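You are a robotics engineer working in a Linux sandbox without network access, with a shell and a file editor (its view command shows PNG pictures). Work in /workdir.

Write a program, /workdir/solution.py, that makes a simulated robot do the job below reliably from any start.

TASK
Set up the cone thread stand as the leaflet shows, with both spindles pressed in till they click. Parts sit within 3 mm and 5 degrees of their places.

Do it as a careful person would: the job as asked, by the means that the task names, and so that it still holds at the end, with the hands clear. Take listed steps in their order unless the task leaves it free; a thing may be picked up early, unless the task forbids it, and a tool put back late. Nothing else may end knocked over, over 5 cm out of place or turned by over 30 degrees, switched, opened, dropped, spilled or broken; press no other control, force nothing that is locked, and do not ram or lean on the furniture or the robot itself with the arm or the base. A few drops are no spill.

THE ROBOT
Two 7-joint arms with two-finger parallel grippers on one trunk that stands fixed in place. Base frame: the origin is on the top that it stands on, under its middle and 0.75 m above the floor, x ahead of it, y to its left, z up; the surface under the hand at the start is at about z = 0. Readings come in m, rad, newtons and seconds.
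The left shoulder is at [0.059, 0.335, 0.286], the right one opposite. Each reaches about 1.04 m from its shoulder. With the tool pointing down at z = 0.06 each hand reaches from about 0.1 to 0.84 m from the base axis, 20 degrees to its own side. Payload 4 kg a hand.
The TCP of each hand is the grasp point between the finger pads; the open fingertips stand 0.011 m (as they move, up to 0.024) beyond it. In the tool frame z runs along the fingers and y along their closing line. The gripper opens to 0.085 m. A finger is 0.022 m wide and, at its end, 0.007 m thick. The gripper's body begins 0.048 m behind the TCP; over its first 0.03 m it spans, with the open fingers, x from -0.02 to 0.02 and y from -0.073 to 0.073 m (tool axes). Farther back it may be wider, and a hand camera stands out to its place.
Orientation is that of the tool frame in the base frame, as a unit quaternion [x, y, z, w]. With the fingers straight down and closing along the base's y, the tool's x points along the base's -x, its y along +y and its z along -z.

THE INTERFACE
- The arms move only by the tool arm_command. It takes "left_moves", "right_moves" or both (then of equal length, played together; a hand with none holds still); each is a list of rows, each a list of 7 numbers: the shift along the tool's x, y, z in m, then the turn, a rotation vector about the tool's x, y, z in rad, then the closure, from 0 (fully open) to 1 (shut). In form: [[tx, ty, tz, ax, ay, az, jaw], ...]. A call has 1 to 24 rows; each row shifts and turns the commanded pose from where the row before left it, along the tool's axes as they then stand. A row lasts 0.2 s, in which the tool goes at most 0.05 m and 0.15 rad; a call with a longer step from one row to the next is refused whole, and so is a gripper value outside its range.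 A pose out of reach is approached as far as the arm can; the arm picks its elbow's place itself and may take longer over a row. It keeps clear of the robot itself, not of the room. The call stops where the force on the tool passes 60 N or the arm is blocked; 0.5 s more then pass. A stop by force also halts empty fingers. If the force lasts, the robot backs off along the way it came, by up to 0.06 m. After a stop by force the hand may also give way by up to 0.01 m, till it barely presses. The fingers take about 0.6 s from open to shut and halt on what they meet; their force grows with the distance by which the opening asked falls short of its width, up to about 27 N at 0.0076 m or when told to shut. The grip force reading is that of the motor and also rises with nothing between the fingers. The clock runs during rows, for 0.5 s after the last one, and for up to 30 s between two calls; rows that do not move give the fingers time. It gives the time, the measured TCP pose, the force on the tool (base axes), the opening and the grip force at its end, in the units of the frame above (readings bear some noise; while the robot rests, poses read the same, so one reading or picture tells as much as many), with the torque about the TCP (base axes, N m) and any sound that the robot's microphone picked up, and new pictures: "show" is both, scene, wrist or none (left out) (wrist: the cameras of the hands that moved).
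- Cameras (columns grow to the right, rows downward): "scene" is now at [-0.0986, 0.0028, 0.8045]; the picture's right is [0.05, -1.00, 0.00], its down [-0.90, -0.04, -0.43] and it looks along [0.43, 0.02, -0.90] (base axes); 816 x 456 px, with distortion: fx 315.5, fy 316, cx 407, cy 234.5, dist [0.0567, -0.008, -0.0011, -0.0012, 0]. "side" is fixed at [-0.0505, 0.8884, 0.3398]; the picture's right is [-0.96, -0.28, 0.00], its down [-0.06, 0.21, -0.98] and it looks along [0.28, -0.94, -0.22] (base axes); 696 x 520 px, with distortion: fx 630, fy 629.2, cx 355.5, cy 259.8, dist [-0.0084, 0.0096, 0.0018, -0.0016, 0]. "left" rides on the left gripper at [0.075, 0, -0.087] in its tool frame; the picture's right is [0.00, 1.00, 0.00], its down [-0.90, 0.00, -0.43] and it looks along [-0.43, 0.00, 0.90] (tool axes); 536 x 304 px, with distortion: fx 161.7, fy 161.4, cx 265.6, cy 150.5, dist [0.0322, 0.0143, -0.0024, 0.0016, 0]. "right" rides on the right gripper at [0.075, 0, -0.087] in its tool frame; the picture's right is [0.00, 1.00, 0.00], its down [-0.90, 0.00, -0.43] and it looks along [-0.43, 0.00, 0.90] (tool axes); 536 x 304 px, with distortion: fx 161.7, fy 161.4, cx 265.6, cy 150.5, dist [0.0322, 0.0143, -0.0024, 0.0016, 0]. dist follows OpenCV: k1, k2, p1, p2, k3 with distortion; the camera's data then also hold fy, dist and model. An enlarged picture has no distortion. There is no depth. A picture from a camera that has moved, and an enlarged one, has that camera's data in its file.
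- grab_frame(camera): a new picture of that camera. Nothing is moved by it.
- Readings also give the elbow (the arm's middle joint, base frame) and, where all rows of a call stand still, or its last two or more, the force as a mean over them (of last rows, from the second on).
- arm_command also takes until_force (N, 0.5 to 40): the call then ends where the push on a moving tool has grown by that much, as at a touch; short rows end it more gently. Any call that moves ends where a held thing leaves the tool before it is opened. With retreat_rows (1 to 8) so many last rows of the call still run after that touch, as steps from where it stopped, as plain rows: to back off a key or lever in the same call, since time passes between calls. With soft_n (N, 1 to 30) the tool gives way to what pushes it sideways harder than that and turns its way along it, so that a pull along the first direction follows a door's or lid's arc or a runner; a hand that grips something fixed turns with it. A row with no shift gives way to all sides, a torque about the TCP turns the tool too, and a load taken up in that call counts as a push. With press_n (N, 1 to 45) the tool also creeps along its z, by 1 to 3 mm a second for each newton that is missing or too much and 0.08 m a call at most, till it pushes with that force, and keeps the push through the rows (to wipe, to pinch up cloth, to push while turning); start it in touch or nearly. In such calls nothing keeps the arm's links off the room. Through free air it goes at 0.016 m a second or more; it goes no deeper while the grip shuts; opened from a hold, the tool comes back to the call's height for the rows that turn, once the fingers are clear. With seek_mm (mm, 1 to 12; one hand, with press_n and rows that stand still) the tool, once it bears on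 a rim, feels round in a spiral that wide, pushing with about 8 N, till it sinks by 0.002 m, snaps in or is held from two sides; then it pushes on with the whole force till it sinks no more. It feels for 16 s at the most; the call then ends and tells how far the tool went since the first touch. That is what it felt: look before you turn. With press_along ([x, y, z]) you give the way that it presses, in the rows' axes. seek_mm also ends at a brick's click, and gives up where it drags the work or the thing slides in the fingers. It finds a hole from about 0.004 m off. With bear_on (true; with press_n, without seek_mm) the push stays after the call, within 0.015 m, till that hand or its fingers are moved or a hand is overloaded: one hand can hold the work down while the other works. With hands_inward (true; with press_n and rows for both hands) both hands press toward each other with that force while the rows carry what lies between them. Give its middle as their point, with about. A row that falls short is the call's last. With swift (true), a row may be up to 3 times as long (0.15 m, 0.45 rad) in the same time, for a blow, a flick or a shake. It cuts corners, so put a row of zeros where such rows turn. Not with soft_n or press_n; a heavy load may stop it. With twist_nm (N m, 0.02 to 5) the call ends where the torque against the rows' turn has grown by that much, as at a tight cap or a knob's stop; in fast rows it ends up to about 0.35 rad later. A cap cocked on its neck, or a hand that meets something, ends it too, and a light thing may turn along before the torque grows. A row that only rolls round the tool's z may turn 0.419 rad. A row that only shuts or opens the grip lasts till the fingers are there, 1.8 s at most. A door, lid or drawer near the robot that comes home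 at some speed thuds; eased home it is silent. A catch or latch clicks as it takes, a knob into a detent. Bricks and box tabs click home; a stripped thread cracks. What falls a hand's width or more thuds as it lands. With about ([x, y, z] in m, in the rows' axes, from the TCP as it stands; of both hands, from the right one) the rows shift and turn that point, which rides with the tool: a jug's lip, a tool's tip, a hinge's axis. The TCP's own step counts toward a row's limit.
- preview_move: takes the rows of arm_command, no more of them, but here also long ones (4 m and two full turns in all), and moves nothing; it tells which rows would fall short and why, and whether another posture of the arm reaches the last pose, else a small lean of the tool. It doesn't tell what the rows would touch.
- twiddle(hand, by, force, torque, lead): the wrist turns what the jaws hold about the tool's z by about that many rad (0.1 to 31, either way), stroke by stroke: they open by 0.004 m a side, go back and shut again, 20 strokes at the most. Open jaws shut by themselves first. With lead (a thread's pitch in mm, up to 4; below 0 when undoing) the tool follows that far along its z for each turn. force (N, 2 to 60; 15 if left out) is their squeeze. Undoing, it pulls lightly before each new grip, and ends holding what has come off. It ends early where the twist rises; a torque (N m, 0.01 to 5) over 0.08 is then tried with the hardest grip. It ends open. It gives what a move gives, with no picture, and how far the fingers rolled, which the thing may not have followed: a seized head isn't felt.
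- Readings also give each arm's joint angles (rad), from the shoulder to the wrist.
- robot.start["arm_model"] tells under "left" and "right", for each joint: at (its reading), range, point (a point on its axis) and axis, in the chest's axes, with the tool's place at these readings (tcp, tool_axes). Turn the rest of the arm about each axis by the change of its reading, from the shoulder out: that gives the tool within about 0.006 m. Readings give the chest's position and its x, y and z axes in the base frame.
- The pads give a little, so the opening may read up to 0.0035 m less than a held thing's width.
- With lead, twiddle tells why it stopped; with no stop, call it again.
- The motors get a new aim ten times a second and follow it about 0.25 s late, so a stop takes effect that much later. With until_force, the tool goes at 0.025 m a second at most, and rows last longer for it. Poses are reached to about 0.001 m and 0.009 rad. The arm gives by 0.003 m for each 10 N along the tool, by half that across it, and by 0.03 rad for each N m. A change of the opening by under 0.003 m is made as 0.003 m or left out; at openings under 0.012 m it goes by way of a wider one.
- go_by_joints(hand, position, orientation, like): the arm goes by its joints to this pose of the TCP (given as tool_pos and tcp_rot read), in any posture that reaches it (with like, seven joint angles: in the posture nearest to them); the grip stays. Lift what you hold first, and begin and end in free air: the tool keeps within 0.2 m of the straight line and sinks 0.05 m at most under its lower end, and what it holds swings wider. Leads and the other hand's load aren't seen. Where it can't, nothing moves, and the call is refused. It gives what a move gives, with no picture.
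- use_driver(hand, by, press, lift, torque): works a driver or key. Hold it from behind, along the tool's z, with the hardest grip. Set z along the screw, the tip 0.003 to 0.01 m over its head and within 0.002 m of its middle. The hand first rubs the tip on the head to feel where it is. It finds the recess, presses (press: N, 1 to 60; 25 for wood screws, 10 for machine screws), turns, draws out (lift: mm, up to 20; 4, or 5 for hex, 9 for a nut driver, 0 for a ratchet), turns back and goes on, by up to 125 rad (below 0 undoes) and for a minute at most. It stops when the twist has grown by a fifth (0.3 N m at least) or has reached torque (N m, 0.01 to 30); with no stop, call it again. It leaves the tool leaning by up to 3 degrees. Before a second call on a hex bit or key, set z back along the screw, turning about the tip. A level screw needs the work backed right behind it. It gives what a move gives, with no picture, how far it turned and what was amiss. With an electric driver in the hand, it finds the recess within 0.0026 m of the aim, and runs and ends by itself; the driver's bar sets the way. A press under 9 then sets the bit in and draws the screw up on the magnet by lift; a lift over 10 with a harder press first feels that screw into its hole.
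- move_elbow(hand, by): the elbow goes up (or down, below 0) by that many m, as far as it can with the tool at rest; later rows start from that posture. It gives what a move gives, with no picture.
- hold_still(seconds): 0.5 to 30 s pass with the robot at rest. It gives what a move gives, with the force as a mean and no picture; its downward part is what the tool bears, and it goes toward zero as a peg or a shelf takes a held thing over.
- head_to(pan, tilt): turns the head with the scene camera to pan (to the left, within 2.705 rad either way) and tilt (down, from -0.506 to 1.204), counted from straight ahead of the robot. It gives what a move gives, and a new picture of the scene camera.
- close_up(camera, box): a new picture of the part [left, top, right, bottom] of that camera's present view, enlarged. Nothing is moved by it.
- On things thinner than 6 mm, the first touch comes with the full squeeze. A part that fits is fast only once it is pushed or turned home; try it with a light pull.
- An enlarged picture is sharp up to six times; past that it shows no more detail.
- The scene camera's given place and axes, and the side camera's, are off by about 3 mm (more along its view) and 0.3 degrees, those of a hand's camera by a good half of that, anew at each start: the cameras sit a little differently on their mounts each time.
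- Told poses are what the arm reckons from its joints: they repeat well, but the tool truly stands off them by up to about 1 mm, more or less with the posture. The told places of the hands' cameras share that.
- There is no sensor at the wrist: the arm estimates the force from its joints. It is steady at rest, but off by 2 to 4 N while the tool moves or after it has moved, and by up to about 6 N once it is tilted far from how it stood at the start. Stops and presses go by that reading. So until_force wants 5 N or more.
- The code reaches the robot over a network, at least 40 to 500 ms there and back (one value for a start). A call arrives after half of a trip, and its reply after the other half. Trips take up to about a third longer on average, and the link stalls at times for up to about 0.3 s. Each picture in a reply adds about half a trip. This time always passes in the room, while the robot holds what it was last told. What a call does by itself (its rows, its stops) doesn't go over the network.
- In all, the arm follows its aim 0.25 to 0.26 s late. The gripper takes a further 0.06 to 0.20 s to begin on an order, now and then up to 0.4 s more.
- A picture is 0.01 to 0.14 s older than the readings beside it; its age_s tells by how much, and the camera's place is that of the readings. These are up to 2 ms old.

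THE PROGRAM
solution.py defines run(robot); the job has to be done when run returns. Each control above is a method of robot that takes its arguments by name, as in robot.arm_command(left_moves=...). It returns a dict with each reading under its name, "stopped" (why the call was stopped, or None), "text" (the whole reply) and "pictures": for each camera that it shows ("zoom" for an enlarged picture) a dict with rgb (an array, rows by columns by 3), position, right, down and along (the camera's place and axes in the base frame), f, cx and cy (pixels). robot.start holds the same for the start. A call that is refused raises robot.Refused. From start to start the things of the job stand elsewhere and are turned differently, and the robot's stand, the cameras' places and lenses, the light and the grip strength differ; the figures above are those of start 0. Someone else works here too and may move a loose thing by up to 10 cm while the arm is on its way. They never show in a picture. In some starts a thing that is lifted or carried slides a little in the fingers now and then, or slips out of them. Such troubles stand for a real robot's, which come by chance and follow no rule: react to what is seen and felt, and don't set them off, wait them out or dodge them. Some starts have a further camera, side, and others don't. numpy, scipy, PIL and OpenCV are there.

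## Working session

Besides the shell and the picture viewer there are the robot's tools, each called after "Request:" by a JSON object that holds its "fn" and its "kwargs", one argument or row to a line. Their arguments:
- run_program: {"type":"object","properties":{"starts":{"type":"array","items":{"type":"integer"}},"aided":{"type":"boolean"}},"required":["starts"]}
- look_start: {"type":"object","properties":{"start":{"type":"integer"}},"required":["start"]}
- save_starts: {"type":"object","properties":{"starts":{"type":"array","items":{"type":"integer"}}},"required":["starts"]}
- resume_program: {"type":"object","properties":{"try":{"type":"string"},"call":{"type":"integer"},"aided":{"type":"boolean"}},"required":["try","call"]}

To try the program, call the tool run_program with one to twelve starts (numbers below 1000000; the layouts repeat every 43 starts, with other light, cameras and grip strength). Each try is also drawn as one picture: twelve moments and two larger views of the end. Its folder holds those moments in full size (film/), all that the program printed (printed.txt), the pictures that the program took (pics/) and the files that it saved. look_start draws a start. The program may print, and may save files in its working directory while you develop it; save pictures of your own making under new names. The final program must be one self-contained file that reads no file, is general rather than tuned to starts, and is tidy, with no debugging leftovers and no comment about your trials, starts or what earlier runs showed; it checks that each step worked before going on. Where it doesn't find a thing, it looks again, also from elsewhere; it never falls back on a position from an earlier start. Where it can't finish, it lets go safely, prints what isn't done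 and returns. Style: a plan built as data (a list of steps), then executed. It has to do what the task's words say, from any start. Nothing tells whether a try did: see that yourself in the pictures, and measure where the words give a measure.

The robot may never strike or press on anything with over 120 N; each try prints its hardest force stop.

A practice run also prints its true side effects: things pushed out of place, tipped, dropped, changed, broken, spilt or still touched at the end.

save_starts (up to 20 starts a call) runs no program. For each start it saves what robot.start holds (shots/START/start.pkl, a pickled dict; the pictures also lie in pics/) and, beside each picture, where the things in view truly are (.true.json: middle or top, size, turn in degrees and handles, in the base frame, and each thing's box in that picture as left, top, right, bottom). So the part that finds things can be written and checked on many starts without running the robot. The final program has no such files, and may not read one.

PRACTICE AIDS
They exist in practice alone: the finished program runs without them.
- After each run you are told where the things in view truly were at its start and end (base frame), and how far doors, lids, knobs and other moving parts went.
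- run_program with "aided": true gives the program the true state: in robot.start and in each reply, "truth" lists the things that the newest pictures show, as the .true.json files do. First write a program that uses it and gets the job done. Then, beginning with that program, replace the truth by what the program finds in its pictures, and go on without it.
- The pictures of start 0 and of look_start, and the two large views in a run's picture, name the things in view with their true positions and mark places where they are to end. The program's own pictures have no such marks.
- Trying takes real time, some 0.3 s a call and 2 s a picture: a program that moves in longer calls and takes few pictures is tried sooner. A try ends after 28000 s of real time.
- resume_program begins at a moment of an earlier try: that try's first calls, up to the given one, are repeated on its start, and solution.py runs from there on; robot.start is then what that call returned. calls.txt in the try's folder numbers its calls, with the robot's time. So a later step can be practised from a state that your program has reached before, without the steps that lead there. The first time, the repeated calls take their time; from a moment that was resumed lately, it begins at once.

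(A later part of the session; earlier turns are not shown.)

```bash
cd /workdir && ls && cat build.sh && cat tools/mkresume.py && wc -l src/*
```

```text
__pycache__
build.sh
exp1.py
exp2.py
exp3.py
exp4.py
exp_lib.py
pics
runs
shots
solution.py
src
start0
tools
#!/bin/bash
# build.sh [dev] [extra tail] -> solution.py
cd /workdir
if [ "$1" = dev ]; then cat src/*.py tools/tail_dev.py $2 > solution.py; else cat src/*.py | grep -v '# DEV$' > solution.py; fi
python3 -m py_compile solution.py && wc -l solution.py
# mkresume.py RUN_start done_steps lost_name -> /tmp/exp.py (tail for resume_program)
import sys,pickle,numpy as np
run,done,lost=sys.argv[1],int(sys.argv[2]),sys.argv[3];n=int(run.split('start')[1])
S=pickle.load(open(f'/workdir/shots/{n}/start.pkl','rb'));V=pickle.load(open(f'/workdir/runs/{run}/survey.pkl','rb'))
keep={k:S[k] for k in ('arm_model','chest position','chest axes')}
open('/tmp/exp.py','w').write(f'''
KEEP={keep!r}
SURVEY={[p.tolist() for _,_,p in V]!r}
class Proxy:
    def __init__(s,r): s.r=r
    def __getattr__(s,k): return getattr(s.r,k)
def _resumed(self):
    b=self.bench
    for p,pose in zip(b.parts,SURVEY): b.put(p,np.array(pose))
    for step in WHOLE[:{done}]: next(p for p in b.parts if p.kind is step.kind and p.seat is None).seat=step.seat
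    b.put(b.base,b.base.pose)
    next(p for p in b.parts if p.name=={lost!r} and p.seat is None).known=False
    for arm in self.rig.arms: arm.asked=arm.opening
    self.park_both()
    for arm in self.rig.arms: self.rig.set_fingers(arm,85); self.rig.calibrate(arm)
    b.register(self.rig.look(self.rig.scene,b.base.corners(),0.02))
WHOLE=list(PLAN);PLAN[:]=PLAN[{done}:];Job.survey=_resumed
_run3=run
def run(robot):
    p=Proxy(robot);p.start={{**KEEP,**robot.start,'pictures':{{c:robot.grab_frame(camera=c)['pictures'][c] for c in ('scene','left','right')}}}}
    _run3(p)
''')
   89 src/a_geometry.py
  109 src/b_shapes.py
  276 src/c_vision.py
   82 src/d_chain.py
  188 src/e_kit.py
  177 src/f_rig.py
  234 src/g_bench.py
  360 src/h_planner.py
  397 src/i_job.py
 1912 total
```

```bash
cd /workdir && cat src/i_job.py
```

```text
# ---------------------------------------------------------------- the job

@dataclass
class Step:
    """One step of the leaflet: a part, and its seat in mm along the base (label in front) and over the table."""
    text: str
    kind: Kind
    along: float
    height: float

    @property
    def seat(self):
        return frame(MM * np.array([self.along, 0, self.height]))


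PLAN = [
    Step("press the left spindle into the base", SPINDLE, -HOLE, 7.5),
    Step("press the right spindle into the base", SPINDLE, HOLE, 7.5),
    Step("slide a holder onto the left spindle", HOLDER, -HOLE, 20.5),
    Step("slide a holder onto the right spindle", HOLDER, HOLE, 20.5),
    Step("set the red cone on the left holder", RED_CONE, -HOLE, 24.5),
    Step("set the blue cone on the right holder", BLUE_CONE, HOLE, 24.5),
    Step("stand the mast in its socket, eyes over the cones", MAST, 0, 8),
]
TRIES = 12
ASIDES = 0.8 * MM * np.array([(0, 0, 0), (0, 0, 0), (1, 0, 0), (0, 1, 0), (-1, 0, 0), (0, -1, 0)])


class Job:
    """Carries out the steps of the plan."""

    def __init__(self, robot):
        self.rig = Rig(robot)
        self.bench = Bench(self.rig)
        self.planner = Planner(self.rig, self.bench)

    # moving about

    def travel(self, arm, target, onward=()):
        path = self.planner.route(arm, target, onward)
        if path:
            self.rig.play(arm, path)
        return bool(path)

    def park(self, arm, index=0):
        station = self.planner.station(arm, index)
        if apart(arm.pose, station)[0] > 0.02 and not self.travel(arm, station):
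            posture = self.planner.posture(arm, station[None])[0][0]
            self.rig.play(arm, self.planner.way_out(arm, posture))
            self.rig.swing(arm, posture)
        if not arm.part and arm.asked < WIDE_OPEN:
            self.rig.set_fingers(arm, WIDE_OPEN)

    def park_both(self, index=0):
        for arm in sorted(self.rig.arms, key=lambda arm: arm.pose[2, 3]):
            self.park(arm, index)

    def rise(self, arm, height):
        self.rig.go(arm, shifted(arm.pose, height * UP), 0.012)

    def back_off(self, arm):
        self.rig.go(arm, arm.pose @ STANDOFF, 0.02)

    def trim(self, arm, point, aim):
        """Make up for what the arm stays off: bring a point, given in the tool's axes, to its aim.
        Tells whether something was touched."""
        for _ in range(4):
            off = aim - carry(arm.pose, point)
            if np.linalg.norm(off * [1, 1, 0.6]) < 0.45 * MM:
                break
            if self.rig.feel(arm, shifted(arm.pose, 0.65 * off), 0.003):
                return True
        return False

    def skim(self, arm, depth):
        """Go down by some depth, or till the fingertips are just clear of what they meet."""
        if self.rig.feel(arm, shifted(arm.pose, -depth * UP), 0.001):
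            self.trim(arm, 0 * UP, arm.pose[:3, 3] + 1.3 * MM * UP)

    # finding things

    def survey(self):
        for arm in self.rig.arms:
            self.rig.go(arm, at_height(arm.pose, max(arm.pose[2, 3], 0.33)))
        self.park_both()
        for arm in self.rig.arms:
            self.rig.calibrate(arm)
        self.rig.turn_head(-0.15, 1.12)
        wide = self.rig.look(self.rig.scene, [[0.45, -0.5, 0], [0.45, 0.45, 0], [0.7, 0, 0.3]])
        self.bench.spot(self.bench.leaflet, [wide])
        self.find(self.bench.parts)

    def find(self, parts):
        """Look for those parts that aren't known: round where they were last, then from one station after another."""
        for part in parts:
            if part.seen and not part.known:
                self.find_near(part, part.middle()[:3, 3] * [1, 1, 0])
        for index in range(len(STATIONS)):
            lost = [part for part in parts if not part.known]
            if lost:
                self.park_both(index)
                views = self.bench.overview()
                for part in lost:
                    self.bench.spot(part, views)

    def find_near(self, part, point):
        self.park_both()
        if self.bench.spot(part, self.bench.around(point)):
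            return
        arm = max(self.rig.arms, key=lambda arm: (not arm.part, arm.side * point[1]))
        if self.travel(arm, frame((max(point[0], 0.25) + 0.05, point[1], 0.26)) @ DOWN):
            self.bench.spot(part, self.bench.around(point))

    # handling parts

    def take(self, part, grasps):
        """Pick a part up by the first grasp that can be reached; gives the arm that holds it, or None."""
        for grasp in grasps[:8]:
            arm, target = grasp.arm, grasp.aim(grasp.start)
            self.park(self.rig.other(arm))
            if abs(arm.asked - grasp.grip.opening) > 3:
                self.rig.set_fingers(arm, grasp.grip.opening)
            if self.travel(arm, target @ STANDOFF, line(target @ STANDOFF, target, 0.015)):
                part.pose = grasp.start
                self.close_in(arm, part, grasp)
                self.grip(arm, part, grasp)
                self.rise(arm, LIFT)
                return arm
        return None

    def close_in(self, arm, part, grasp):
        """Bring the open fingers round a part in stages, looking at it before each."""
        cameras = self.bench.cameras_with(arm, part.middle()[:3, 3], 1)
        try:
            for count, slack, back in ((2, 3, 0.04), (1, 2, 0)):
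                self.bench.follow(part, cameras[:count], slack)
                target = grasp.aim(part.pose)
                self.rig.go(arm, target @ frame(carry(inverse(target), arm.pose[:3, 3]) * UP))
                touched = self.rig.feel(arm, target @ frame(-back * UP), 0.005)
                if touched and apart(arm.pose, target)[0] > 5 * MM * grasp.grip.pinch:
                    raise Trouble(f"the hand met something on its way to the {part.name}")
            self.bench.follow(part, cameras[:1], 2)
        except Trouble:
            self.back_off(arm)
            raise
        off = (grasp.aim(part.pose) - arm.pose)[:3, 3] * [1, 1, 0]
        if np.linalg.norm(off) > 0.7 * MM:
            self.rig.feel(arm, shifted(arm.pose, off), 0.003)
        if grasp.grip.pinch:
            self.skim(arm, 2 * POISE)

    def grip(self, arm, part, grasp):
        width = grasp.grip.width
        self.rig.set_fingers(arm, width - 14)
        if abs(arm.opening - width) > 2 + 0.15 * width:
            opening = arm.opening
            self.let_go(arm, grasp.grip.opening)
            raise Trouble(f"the fingers closed to {opening:.0f} mm on the {part.name}")
        arm.part, arm.grasp, arm.gripped = part, grasp, arm.opening
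        arm.hold = grasp.hold(inverse(arm.pose) @ part.pose)

    def let_go(self, arm, opening):
        arm.part = None
        self.rig.set_fingers(arm, opening)
        self.back_off(arm)

    def bring(self, arm, goals, rise):
        """Carry the held part to some way over one of the goals; gives that goal, or None."""
        self.park(self.rig.other(arm))
        for goal in self.planner.placings(arm, goals, rise)[:8]:
            tool = goal @ inverse(arm.hold)
            above = shifted(tool, rise * UP)
            if self.travel(arm, above, line(above, tool, 0.02) + line(tool, tool @ STANDOFF, 0.04)):
                return goal
        self.planner.dead_ends.append(arm.grasp)
        return None

    def put_down(self, arm, choices=()):
        """Set the held part down at one of some choices of places, else on any free table, else where it is."""
        part = arm.part
        spares = (self.planner.spare_places(part, stance) for stance in part.kind.stances)
        for places in itertools.chain(choices, spares):
            if self.bring(arm, places, LIFT) is not None:
                break
        self.rig.feel(arm, shifted(arm.pose, -(part.corners()[:, 2].min() + 0.012) * UP), 0.002)
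        self.let_go(arm, arm.gripped + RELEASE)

    def set_aside(self, part, goal):
        """Move a part to where it is out of the way and, if it has a goal, easy to take there."""
        for aim, stance in itertools.product([None] if goal is None else [goal, None], part.kind.stances):
            places = self.planner.spare_places(part, stance, aim)
            arm = self.take(part, self.planner.grasps(part, places))
            if arm:
                self.put_down(arm, [places])
                return True
        return False

    def shove(self, part):
        """Push a part that can't be taken where it lies into the open; tells whether there was a way to."""
        for arm, tool, push in [] if part.racked else self.planner.shoves(part)[:12]:
            self.park(self.rig.other(arm))
            self.rig.set_fingers(arm, 0)
            if self.travel(arm, tool @ STANDOFF, line(tool @ STANDOFF, tool, 0.015)):
                before = part.middle()
                self.bench.follow(part, self.bench.cameras_with(arm, before[:3, 3], 1), 3)
                tool = shifted(tool, (part.middle() - before)[:3, 3] * [1, 1, 0] + POISE * UP)
                self.rig.go(arm, tool @ STANDOFF)
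                if not self.rig.feel(arm, tool, 0.005):
                    self.skim(arm, POISE + 3 * MM)
                    self.rig.feel(arm, shifted(arm.pose, push), 0.005)
                part.known = False
                self.back_off(arm)
                return True
        return False

    def fetch(self, parts, goal):
        """Take whichever of the parts is easiest to bring to a goal, having made room for that if need be."""
        blocker = self.planner.on_seat(parts[0], goal)
        goals, rise = parts[0].kind.turned(goal), parts[0].kind.rise(goal)
        if blocker is None or blocker in parts:
            choices = [(part, self.planner.grasps(part, goals, rise)) for part in ([blocker] if blocker else parts)]
            for part, grasps in sorted(choices, key=lambda choice: choice[1][0].cost if choice[1] else np.inf):
                arm = self.take(part, grasps)
                if arm:
                    return arm
            part, grasps = choices[0]
            helpful = (other for other in self.planner.loose(part) if self.planner.grasps(part, goals, rise, other))
            blocker = part if grasps else next(helpful, part)
        if self.set_aside(blocker, goal if blocker in parts else None) or self.shove(blocker):
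            raise Trouble(f"the {blocker.name} had to be moved first")
        blocker.known = False
        self.planner.dead_ends.clear()
        raise Trouble(f"no way to move the {blocker.name}")

    # putting parts onto the stand

    def insert(self, arm, seat):
        """Put the held part onto its seat; where it lands on the rim, measure anew and aim a little aside."""
        part, base = arm.part, self.bench.base
        mouth = MM * part.kind.mouth
        goal = self.bring(arm, part.kind.turned(base.pose @ seat), part.kind.rise(seat))
        if goal is None:
            self.put_down(arm)
            raise Trouble(f"no way to carry the {part.name} to its place")
        seat = inverse(base.pose) @ goal
        self.bench.follow(base, self.bench.cameras_with(arm, base.pose[:3, 3], 1), 3)
        goal = base.pose @ seat
        if self.rig.feel(arm, at_height(goal, mouth + 0.014) @ inverse(arm.hold), 0.005):
            self.rise(arm, 0.01)
        for aside in ASIDES:
            self.align(arm, shifted(at_height(goal, mouth + 0.003), aside))
            if self.lower(arm, mouth, goal[2, 3]):
                return self.let_go(arm, arm.gripped + RELEASE)
        self.put_down(arm)
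        raise Trouble(f"the {part.name} did not go in")

    def align(self, arm, hover):
        """Bring the held part to a pose just over its seat, measuring it against the base."""
        part = arm.part
        for _ in range(4):
            match = self.bench.gauge(part, arm, Play((2, 0.8, 2.5), (1, 3, 1), arm.pose))
            if match.quality > FAINT:
                arm.hold, part.pose = inverse(arm.pose) @ match.pose, match.pose
            if part.kind.round:
                hover = hover @ spun(yaw_of(inverse(hover) @ part.pose))
            distance, angle = apart(hover, part.pose)
            print("  align", part.name, np.round(1000 * (hover - part.pose)[:3, 3], 2), np.round(angle / DEG, 2), np.round(match.agreed, 2), np.round(match.spread[:3] * 1000, 2))  # DEV
            astray = distance > 1.5 * MM or angle > 0.7 * DEG
            if astray and self.rig.feel(arm, hover @ inverse(arm.hold), 0.004) or self.trim(arm, arm.hold[:3, 3], hover[:3, 3]):
                self.rise(arm, 0.004)
                hover = at_height(hover, part.pose[2, 3])
                print("  touched while aligning")  # DEV
            elif distance < 2 * MM and angle < 1.5 * DEG:
                break

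    def lower(self, arm, mouth, height):
        """Feed the held part in at the mouth of its seat and down to where it sits; tells whether it went in."""
        part, inside = arm.part, mouth - 0.008

        def down_to(level, stride, force=TOUCH):
            touched = self.rig.feel(arm, shifted(arm.pose, (level - part.pose[2, 3]) * UP), stride, force)
            print("  down", touched, np.round(1000 * (part.pose[:3, 3] - start), 1), round(1000 * (part.pose[2, 3] - height), 1), self.rig.clicked)  # DEV
            return touched

        start = part.pose[:3, 3].copy()  # DEV
        if down_to(inside, 0.0015) and not self.rig.clicked:
            if part.kind.round:
                self.rig.seek(arm)
                print("  sought", np.round(1000 * (part.pose[:3, 3] - start), 1))  # DEV
            if part.pose[2, 3] > mouth - 0.005:
                self.rise(arm, 0.006)
                return False
        if part.pose[2, 3] > height + 0.008:
            down_to(height + 0.005, 0.005, TOUCH + 3)
        down_to(height - 0.006, 0.0015)
        if part.kind.clicks and not self.rig.clicked:
            down_to(height - 0.006, 0.0015, 25)
        if part.pose[2, 3] < (inside if part.kind.round else height + 0.008) or self.rig.clicked:
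            return True
        self.rise(arm, mouth + 0.004 - part.pose[2, 3])
        return False

    def press(self, part, goal):
        """Press a spindle home with shut fingertips."""
        tools = part.kind.turned(goal) @ Grip(2 * part.kind.centre, 0, 0, ()).pose(0)
        choices = [(cost, arm, tool) for arm in self.rig.arms
                   for cost, tool in zip(self.planner.rate(arm, tools, 0, self.bench.known(part), LIFT), tools) if cost < np.inf]
        for _, arm, tool in sorted(choices, key=lambda choice: choice[0] + apart(choice[1].pose, choice[2])[0])[:12]:
            self.park(self.rig.other(arm))
            self.rig.set_fingers(arm, 0)
            above = shifted(tool, 0.03 * UP)
            if self.travel(arm, above, line(above, shifted(tool, 0.002 * UP), 0.01)):
                self.bench.follow(self.bench.base, self.bench.cameras_with(arm, goal[:3, 3], 1), 2)
                self.rig.feel(arm, shifted(tool, 0.006 * UP), 0.005)
                self.rig.feel(arm, shifted(tool, -0.02 * UP), 0.002, 40)
                print("  fingertips", self.rig.clicked)  # DEV
                self.back_off(arm)
                return arm
        raise Trouble(f"no way to press on the {part.name}")

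    def measure(self, part, arm, seat):
        """Look where a part that should be on its seat is."""
        part.pose = self.bench.base.pose @ seat
        match = self.bench.gauge(part, arm, Play((1, 1, 3), (1, 1, 1), part.pose))
        print("  seated", np.round(1000 * (inverse(part.pose) @ match.pose)[:3, 3], 2), round(lean_of(match.pose) / DEG, 1), np.round(match.agreed, 2))  # DEV
        part.pose, part.known = match.pose, match.quality > FAINT

    def sits(self, part, seat):
        """Whether a part is within 3 mm and 5 degrees of a seat; one that clicks may still stand on its catch."""
        off = inverse(self.bench.base.pose @ seat) @ part.pose
        askew = 0 if part.kind.round else abs(np.sin(yaw_of(off)))
        return (part.known and np.linalg.norm(off[:2, 3]) < 3 * MM and max(lean_of(off), askew) < 5 * DEG
                and abs(off[2, 3]) < (10 if part.kind.clicks else 3) * MM)

    # the steps

    def attempt(self, step):
        base = self.bench.base
        parts = [part for part in self.bench.parts if part.kind is step.kind and part.seat is None]
        for part in parts:
            part.homes = [home for home in part.homes if home[0] is not base] + [(base, step.seat)] * part.seen
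        self.find([base, *parts])
        if not base.known or not any(part.known for part in parts):
            raise Trouble(f"can't find the {parts[0].name if base.known else base.name}")
        arm = next((arm for arm in self.rig.arms if arm.part), None)
        if arm and arm.part not in parts:
            self.put_down(arm)
        part = next((part for part in parts if self.sits(part, step.seat)), None)
        if part is None or arm and arm.part:
            arm = arm if arm and arm.part else self.fetch([part for part in parts if part.known], base.pose @ step.seat)
            part = arm.part
            self.insert(arm, step.seat)
            self.measure(part, arm, step.seat)
        if part.kind.clicks and not self.rig.clicked and self.sits(part, step.seat):
            self.press(part, base.pose @ step.seat)
        if not (self.rig.clicked if part.kind.clicks else self.sits(part, step.seat)):
            raise Trouble(f"the {part.name} is not home")
        part.seat, part.known = step.seat, True
        self.bench.put(base, base.pose)

    def do(self, step):
        """Try a step till it has worked; tells whether it did."""
        self.rig.clicked = False
        self.planner.dead_ends.clear()
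        for _ in range(TRIES):
            try:
                self.attempt(step)
                return True
            except Trouble as trouble:
                print(f"{step.text}: {trouble}")
        return False

    def withdraw(self):
        """Put down whatever is held and take the hands clear."""
        for arm in self.rig.arms:
            try:
                if arm.part:
                    self.put_down(arm)
                self.park(arm)
            except Trouble as trouble:
                print(trouble)


def run(robot):
    job = Job(robot)
    steps = list(PLAN)
    try:
        job.survey()
        while steps and job.do(steps[0]):
            print("done:", steps.pop(0).text)
    except Trouble as trouble:
        print(trouble)
    job.withdraw()
    for step in steps:
        print("not done:", step.text)
```

```bash
cd /workdir && cat src/h_planner.py
```

```text
# ---------------------------------------------------------------- planning moves

STATIONS = ((0.35, 0.37), (0.30, 0.58), (0.36, 0.14), (0.42, 0.30))      # x, and y to a hand's own side
STANDOFF = frame(-0.08 * UP)                                             # from a grasp, along the tool
LIFT = 0.032                                                             # that frees a part from a rack
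SHOVES, RUN_UP = (0.03, 0.07, 0.11), 0.02                                     # how far a part is pushed, and from where
LEVERS = np.array([0.5, 0.6, 0.35, 0.5, 0.25, 0.3, 0.12])                # how far each joint moves the hand, per rad


def placed(balls, poses):
    """Balls (x, y, z, radius), carried to each of many poses."""
    centres = balls[:, :3] @ poses[:, :3, :3].transpose(0, 2, 1) + poses[:, None, :3, 3]
    return np.concatenate([centres, np.broadcast_to(balls[:, 3:], (*centres.shape[:2], 1))], 2)


def strung(starts, ends, radius, count):
    centres = np.linspace(starts, ends, count, axis=1)
    return np.concatenate([centres, np.full((*centres.shape[:2], 1), radius)], 2)


def gaps(balls, things, far=0.03):
    """For each row of balls, its gap to each thing; gaps wider than `far` aren't told apart."""
    table = np.full((len(balls), len(things)), far)
    lows, highs = balls[..., :3] - balls[..., 3:] - far, balls[..., :3] + balls[..., 3:] + far
    lowest, highest = lows.min(1), highs.max(1)
    for index, thing in enumerate(things):
        corners = np.concatenate(hulls_of([thing]))
        low, high = corners.min(0), corners.max(0)
        rows = np.flatnonzero(((lowest < high) & (highest > low)).all(1))
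        row, ball = np.nonzero(((lows[rows] < high) & (highs[rows] > low)).all(2))
        if len(row):
            near = balls[rows[row], ball]
            np.minimum.at(table[:, index], rows[row], thing.distance(near[:, :3]) - near[:, 3])
    return table


def gap_to_table(balls):
    return (balls[..., 2] - balls[..., 3]).min(-1)


def hand_at(tools, opening):
    return placed(np.vstack([fingers(round(opening)).balls, WRIST.balls]), tools)


def hand_fits(tools, opening, things):
    hand = hand_at(tools, opening)
    return np.column_stack([gap_to_table(hand), gaps(hand, things, far=MM)]).min(1) > 0.5 * MM


def gaps_to_line(balls, starts, ends):
    """For each row of balls, its gap to a straight line."""
    span = (ends - starts)[:, None]
    offsets = balls[..., :3] - starts[:, None]
    share = np.clip((offsets * span).sum(2) / (span * span).sum(2), 0, 1)
    return (np.linalg.norm(offsets - share[..., None] * span, axis=2) - balls[..., 3]).min(1)


@dataclass
class Grasp:
    """A way for one arm to take a part, and the pose that the part is then taken to be in."""
    arm: Arm
    grip: Grip
    tilt: float
    start: np.ndarray
    cost: float

    @property
    def pose(self):
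        return self.grip.pose(self.tilt)

    def aim(self, pose):
        """Where the tool goes for the part at a pose."""
        return shifted(pose, self.grip.poise) @ self.pose

    def hold(self, seen):
        """The part's pose in the tool's axes once the fingers have centred it, from where it was seen in them."""
        off = seen @ self.pose
        return frame(off[:3, 3] * [1, 0, 1], turn_between(frame(), off) * [0, 1, 0]) @ inverse(self.pose)


class Planner:
    """Chooses grasps and paths that the arms can reach and that keep clear of everything."""

    def __init__(self, rig, bench):
        self.rig, self.bench = rig, bench
        self.rng = np.random.default_rng(0)
        self.dead_ends = []     # grasps with which a part, once lifted, could not be brought where it should go

    def station(self, arm, index=0):
        """A pose in which a hand waits, clear of the work, and looks down on the table."""
        x, out = STATIONS[index]
        if index == 0 and self.bench.base.known:
            out = max(out, arm.side * self.bench.base.pose[1, 3] + 0.31)
        return frame((x, arm.side * out, 0.37)) @ DOWN

    def posture(self, arm, tools, flip=False):
        count = len(tools)
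        return arm.chain.solve(tools, arm.chain.postures(tools, np.zeros(count), np.full(count, flip)))

    def room(self, arm, tools, joints, opening, things, other_joints=None):
        """For each pose, the gaps of hand and arm to the table, to the robot's own body and to each thing."""
        points = arm.chain.forward(joints)[0]
        hand = hand_at(tools, opening)
        links = np.concatenate([strung(points[:, 1], points[:, 3], 0.056, 8)[:, 2:],
                                strung(points[:, 3], points[:, 5], 0.05, 7)], 1)
        whole = np.concatenate([hand, links], 1)
        body = np.column_stack([gaps(hand, [arm.column]), gaps_to_line(hand, points[:, 1], points[:, 3]) - 0.056,
                                gaps(whole, self.rig.head + self.rig.other(arm).body(other_joints))])
        return np.column_stack([gap_to_table(whole), body.min(1) - 3 * MM, gaps(whole, things)])

    def rate(self, arm, tools, opening, things, rise, part=None):
        """What each tool pose costs in awkwardness and tightness; infinite where the hand can't get to it,
        back off from it or rise from it. The `part` is in the way too, but for the rise."""
        costs = np.full(len(tools), np.inf)
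        waiting = self.posture(self.rig.other(arm), self.station(self.rig.other(arm))[None])[0][0]
        every = things + [part] * bool(part)
        stages = [(tools @ blend(frame(), STANDOFF, share), every) for share in (0, 1, 0.5)]
        stages += [(shifted(tools, height * UP), things) for height in np.arange(rise, 0.01, -0.04)]
        for flip in (False, True):
            rows = np.flatnonzero(tools[:, 2, 2] < 0.15)
            seeds, cost = arm.chain.postures(tools, np.zeros(len(tools)), np.full(len(tools), flip)), np.zeros(len(tools))
            for stage, (poses, obstacles) in enumerate(stages):
                if len(rows):
                    joints, reached = arm.chain.solve(poses[rows], seeds[rows])
                    keep = reached & (arm.chain.margin(joints) > 0.05)
                    rows, joints = rows[keep], joints[keep]
                if len(rows):
                    room = self.room(arm, poses[rows], joints, opening, obstacles, waiting)
                    cost[rows] = np.maximum(cost[rows], 2 * (np.clip(1 - room[:, 1:] / 0.025, 0, 1) ** 2).sum(1)
                                            + 5 * np.maximum(0.4 - arm.chain.margin(joints), 0))
                    seeds[rows] = seeds[rows] if stage else joints
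                    rows = rows[room.min(1) > 0.5 * MM]
            cost += (2 * flip + 1 + tools[:, 2, 2] + 5 * np.maximum(0.5 - np.abs(seeds[:, 5]), 0)
                     + 0.12 * np.abs(seeds - arm.joints).max(1) + 0.3 * np.abs(seeds[:, 4])
                     + 7 * np.maximum(-arm.side * tools[:, 1, 3] - 0.08, 0))
            costs[rows] = np.minimum(costs[rows], cost[rows])
        return costs

    def rate_placing(self, arm, goals, rise, grips, width, things):
        """As rate, for tool poses in a part's axes (rows) and goals at which it is let go (columns).
        Those that the hand hides from the head cost more."""
        tools = (goals @ grips[:, None]).reshape(-1, 4, 4)
        hidden = gaps_to_line(hand_at(tools, width), np.tile(goals[:, :3, 3], (len(grips), 1)), self.rig.scene.pose[None, :3, 3])
        costs = self.rate(arm, tools, width + RELEASE, things, rise) + np.clip(1 - hidden / 0.02, 0, 1)
        return costs.reshape(len(grips), -1)

    def picks(self, starts, kind, things, part=None):
        """For each arm and grip: tool poses in a part's axes, and what each (row) costs at each start (column)."""
        for arm, grip in itertools.product(self.rig.arms, kind.grips):
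            poses = np.array([grip.pose(tilt) for tilt in grip.tilts])
            tools = (shifted(starts, grip.poise) @ poses[:, None]).reshape(-1, 4, 4)
            skew, lying = np.abs(tools[:, 2, 1]), np.tile(np.abs(starts[:, 2, 2]) < 0.8, len(poses))
            fits = np.flatnonzero(lying & (skew < 0.12) if grip.pinch else skew < 0.8)
            fits = fits[hand_fits(tools[fits], grip.width, things)]
            costs = np.full(len(tools), np.inf)
            costs[fits] = self.rate(arm, tools[fits], grip.opening, things, LIFT, part) + 4 * skew[fits] + grip.cost
            yield arm, grip, poses, costs.reshape(len(poses), -1)

    def grasps(self, part, goals, rise=LIFT, ignored=None, starts=None):
        """The ways to take a part, where it is or from other starts, that let it be set down at one of the goals;
        the best first."""
        others, there = self.bench.known(part, ignored), part if starts is None else None
        starts = part.guises() if there else starts
        found = []
        for arm, grip, poses, costs in self.picks(starts, part.kind, others, there):
            costs[[grip.tilts.index(end.tilt) for end in self.dead_ends if (end.arm, end.grip) == (arm, grip)]] = np.inf
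            rows = np.isfinite(costs).any(1)
            if rows.any() and len(goals):
                costs[rows] += self.rate_placing(arm, goals, rise, poses[rows], grip.width, others).min(1)[:, None]
                found += [Grasp(arm, grip, grip.tilts[row], starts[column], costs[row, column])
                          for row, column in np.argwhere(np.isfinite(costs))]
        return sorted(found, key=lambda grasp: grasp.cost)

    def placings(self, arm, goals, rise):
        """The goals at which an arm can set down what it holds, the best first."""
        if not len(goals):
            return []
        costs = self.rate_placing(arm, goals, rise, inverse(arm.hold)[None], arm.gripped, self.bench.known(arm.part))[0]
        return [goals[index] for index in np.argsort(costs) if np.isfinite(costs[index])]

    def loose(self, part):
        """The other parts that lie about on the table, the nearest first."""
        others = [other for other in self.bench.known(part) if other.kind.grips and other.seat is None and not other.racked]
        return sorted(others, key=lambda other: apart(other.pose, part.pose)[0])

    def on_seat(self, part, goal):
        """A loose part that takes up the room that a part needs at its goal, if there is one."""
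        balls = placed(part.shape.balls, np.array([shifted(goal, height * UP) for height in (0, 0.03, 0.06)]))
        return next((other for other in self.loose(part) if gaps(balls, [other]).min() < 5 * MM), None)

    def spare_places(self, part, stance, goal=None):
        """Poses in which a part could be put down in a stance, on free table between the kit's outer ends;
        if there are any, those from which it is easy to take on to its goal."""
        things = self.bench.known()
        sides = [thing.pose[1, 3] for thing in things if thing is not self.bench.leaflet]
        spots = np.mgrid[0.14:0.45:0.02, max(min(sides) - 0.25, -0.55):max(sides):0.02, 0:1].reshape(3, -1).T
        room = gaps(np.column_stack([spots, np.zeros(len(spots))])[:, None], things, far=0.1).min(1)
        reach = np.min([np.abs(np.linalg.norm((spots - arm.chain.shoulder)[:, :2], axis=1) - 0.38)
                        for arm in self.rig.arms], 0)
        chosen = []
        for spot in spots[np.argsort(0.3 * reach + 0.1 * np.abs(spots[:, 1]) - room)]:
            if len(chosen) < 7 and all(np.linalg.norm(spot - other) > 0.08 for other in chosen):
                chosen.append(spot)
        places = np.array([frame(spot + 2 * MM * UP, heading * UP) @ stance @ spun(spin)
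                           for spot in chosen for heading in circle(12) for spin in (0, np.pi)])
        places = places[gaps(placed(part.shape.balls, places), self.bench.known(part)).min(1) > 0.015]
        if goal is None or not len(places):
            return places
        onward = self.grasps(part, part.kind.turned(goal), part.kind.rise(goal), starts=places)
        easy = np.array([grasp.start for grasp in onward if grasp.cost < onward[0].cost + 2] or places)
        return places[(np.abs(places[:, None] - easy)[..., 2:] < MM).all((2, 3)).any(1)]

    def pushers(self, radius):
        """Poses of the shut hand from which, going along x, it runs into a ball that rests on the origin."""
        draw = self.rng
        tools = np.array([frame((-radius - RUN_UP, draw.uniform(-0.012, 0.012), 0), draw.normal(size=3) * [0.45, 0.45, 0])
                          @ DOWN @ spun(draw.choice(circle(4)) + draw.normal(0, 0.2)) @ frame(-MM * fingertip(0) * UP)
                          for _ in range(600)])
        tools[:, 2, 3] += 0.4 * radius - gap_to_table(placed(fingers(0).balls, tools))
        ends = np.array([[[-0.1, 0, radius]], [[0, 0, radius]]])
        return tools[gaps_to_line(placed(fingers(0).balls, tools), *ends) < 0.3 * radius]

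    def shoves(self, part):
        """Ways to push a part into the open, the best first: an arm, the tool's pose behind the part, and its push."""
        others = self.bench.known(part)
        things = [*others, *self.rig.head, *(arm.column for arm in self.rig.arms)]
        balls = placed(part.shape.balls, part.pose[None])[0]
        decks = [0] + [MM * other.kind.deck for other in others if gaps(balls[None], [other]).min() < 5 * MM]
        floor = min(decks, key=lambda deck: abs(deck - gap_to_table(balls)))
        feet = balls[gap_to_table(balls[:, None]) < gap_to_table(balls) + 6 * MM]
        pushers, found = self.pushers(feet[:, 3].max()), []
        for heading, length in itertools.product(circle(16) + np.arctan2(part.pose[1, 2], part.pose[0, 2]), SHOVES):
            way = spun(heading)[:3, 0]
            slide = np.array([shifted(part.pose, run * way) for run in np.linspace(0, length, 8)])
            room, end = gaps(placed(part.shape.balls, slide), things), part.middle(slide[-1])[:3, 3]
            if (room < np.minimum(room[0], 3 * MM) - 2 * MM).any() or end[0] < 0.11 or abs(end[1]) > 0.54:
                continue
            x, y, _, _ = feet[np.argmin(feet[:, :3] @ way - feet[:, 3])]
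            tools, push = frame((x, y, floor), heading * UP) @ pushers, (length + RUN_UP) * way
            for run in np.arange(0, length + RUN_UP, 0.01):
                tools = tools[hand_fits(shifted(tools, run * way), 0, things)]
            for arm in self.rig.arms:
                costs = np.maximum(self.rate(arm, tools[:60], 0, others, 0, part),
                                   self.rate(arm, shifted(tools[:60], push), 0, others, 0))
                if np.isfinite(costs).any():
                    onward = [pick[-1].min() for pick in self.picks(shifted(part.guises(), length * way), part.kind, others)]
                    found.append((costs.min() + min(*onward, 20), arm, tools[costs.argmin()], push))
        return [shove[1:] for shove in sorted(found, key=lambda shove: shove[0])]

    @staticmethod
    def track(arm, start, poses):
        """The joint angles that an arm takes along a path from a posture, or None if it can't follow it."""
        joints, limit = [start], np.clip(arm.chain.margin(start) - 0.005, -0.02, 0.02)
        for pose in poses:
            (angles,), (reached,) = arm.chain.solve(pose[None], joints[-1][None], 8)
            if not reached or arm.chain.margin(angles) < limit or np.abs(angles - joints[-1]).max() > 0.6:
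                return None
            joints.append(angles)
        return np.array(joints[1:])

    def clearance(self, arm, joints):
        """As room, for rows of joint angles, and counting what the hand holds; gives the tool's poses too."""
        tools, things = arm.chain.forward(joints)[2], self.bench.known(arm.part)
        room = self.room(arm, tools, joints, arm.opening, things)
        if arm.part:
            load = placed(arm.part.shape.balls, tools @ arm.hold)
            body = gaps(load, [arm.column, *self.rig.head, *self.rig.other(arm).body()]).min(1)
            room = np.minimum(room, np.column_stack([gap_to_table(load), body, gaps(load, things)]))
        return tools, room

    @staticmethod
    def vias(arm, joints, span):
        """A posture, and others within a span above and round it through which the arm may leave or reach it."""
        count = int(650 * span ** 2)
        rng, spread = np.random.default_rng(0), np.linspace(0, 1, count)[:, None]
        seeds = joints + spread * rng.normal(size=(count, 7)) * [0, 0, 0, 0, 0.25, 0.3, 0.3]
        tools, tool = arm.chain.forward(seeds)[2], arm.chain.forward(joints)[2][0]
        backward = rng.random((count, 1))
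        ways = (1 - backward) * UP - backward * tool[:3, 2] + spread * rng.normal(size=(count, 3)) * [0.9, 0.9, 0]
        tools[:, :3, 3] = tool[:3, 3] + rng.uniform(0.03, span, (count, 1)) * unit(ways)
        return np.vstack([joints, np.clip(arm.chain.solve(tools, seeds)[0], arm.chain.low + 0.1, arm.chain.high - 0.1)])

    def ways(self, arm, end, lowest, span):
        """Clear ways by the joints to a posture, of three straight legs, the best first; as tool poses and their gaps.

        The gap that a pose should keep grows with its distance from both ends; a way costs more the less it keeps."""
        ends, end_room = self.clearance(arm, np.array([arm.joints, end]))
        slope, ample, price = np.array([(0.7, lowest, 5), (0.05, 0.015, 20)] + [(0.15, 0.025, 30)] * (len(end_room.T) - 2)).T
        least = np.minimum(end_room - MM, 0)

        def tightness(starts, stops, count):
            tools, room = self.clearance(arm, np.linspace(starts, stops, count).reshape(-1, 7))
            away = np.linalg.norm((tools[:, None] - ends)[..., :3, :] * [0.05, 0.05, 0.05, 1], axis=(2, 3))
            wanted = np.minimum((least + slope * away[..., None]).min(1), ample)
            costs = np.where(room < np.minimum(wanted, 0.25 * wanted), np.inf, price * np.maximum(wanted - room, 0))
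            return costs.max(1).reshape(count, -1).max(0)

        outs, ins = self.vias(arm, arm.joints, span), self.vias(arm, end, span)
        leaving, arriving = (tightness(vias[0], vias, 10) + np.linalg.norm((vias - vias[0]) * LEVERS, axis=1)
                             for vias in (outs, ins))
        costs = leaving[:, None] + np.linalg.norm((outs[:, None] - ins) * LEVERS, axis=2) + arriving
        checked = np.zeros(costs.shape, bool)
        while checked.sum() < 60 and np.isfinite(costs.min()):
            a, b = np.unravel_index(costs.argmin(), costs.shape)
            if checked[a, b]:
                joints = np.vstack([joint_line(*pair) for pair in itertools.pairwise([outs[0], outs[a], ins[b], end])])
                tools, room = self.clearance(arm, joints)
                yield tools, room[:, 1:].min(1)
            extra = 1 if checked[a, b] else tightness(outs[a], ins[b], len(joint_line(outs[a], ins[b])))[0]
            for alike in (costs[a], costs[:, b]):
                alike += 0.25 * min(extra, 0.4)
            costs[a, b], checked[a, b] = np.inf if checked[a, b] else costs[a, b] + extra, True

    def route(self, arm, target, onward=()):
        """A clear path to a target from which the poses `onward` can be reached, or None."""
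        lowest = 0.1 if self.bench.leaflet.known else 0.29
        ends = [joints[0] for joints, reached in (self.posture(arm, target[None], flip) for flip in (False, True))
                if reached[0] and self.passable(arm, joints[0], [target], onward)]
        ends.sort(key=lambda joints: np.abs(joints - arm.joints).sum())
        for span, end in itertools.product((0.28, 0.5), ends):
            for tools, room in itertools.islice(self.ways(arm, end, lowest, span), 6):
                path = thinned([arm.pose, *tools[1:-1], target], np.clip(room[1:], 0.012, 0.03 if arm.part else 0.04))
                if self.passable(arm, arm.joints, path, onward) and self.rig.reaches(arm, [*path, *onward]):
                    return path
        return None

    def way_out(self, arm, posture):
        """A clear path up into free air, from where the joints can swing straight to a posture."""
        for tool in sorted(arm.chain.forward(self.vias(arm, arm.joints, 0.5))[2], key=lambda tool: -tool[2, 3]):
            path = line(arm.pose, tool, 0.02)
            if self.passable(arm, arm.joints, path, ()):
                swing = joint_line(self.track(arm, arm.joints, path)[-1], posture)
                if self.clearance(arm, swing)[1].min() > 0.025:
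                    return path
        raise Trouble(f"no way for the {arm.name} hand to its station")

    def passable(self, arm, start, path, onward):
        """Whether the arm can follow a path from a posture without touching anything, and go on from there;
        only then may what it holds meet other things."""
        joints = self.track(arm, start, [*path, *onward])
        if joints is None:
            return False
        room = self.clearance(arm, np.vstack([start, joints[:len(path)]]))[1]
        bare = self.room(arm, np.array([*path, *onward]), joints, arm.opening, self.bench.known(arm.part))
        return (room > np.minimum(room[0] - MM, 0)).all() and bare[len(path) - 1:].min() > 0


def joint_line(start, stop):
    return np.linspace(start, stop, 2 + int(np.abs(stop - start) @ LEVERS / 0.03))


def thinned(poses, strides):
    """A path through poses, after the first, in steps of about the stride that is given for each stretch."""
    sizes = [max(distance / stride, angle / min(4 * stride, 0.14))
             for (distance, angle), stride in zip(map(apart, poses, poses[1:]), strides)]
    run = np.concatenate([[0], np.cumsum(sizes) + 1e-9 * np.arange(1, len(poses))])
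    marks = np.interp(np.linspace(0, run[-1], int(np.ceil(run[-1])) + 1)[1:], run, np.arange(len(poses)))
    return [blend(poses[int(mark - 1e-9)], poses[int(mark - 1e-9) + 1], mark - int(mark - 1e-9)) for mark in marks]
```

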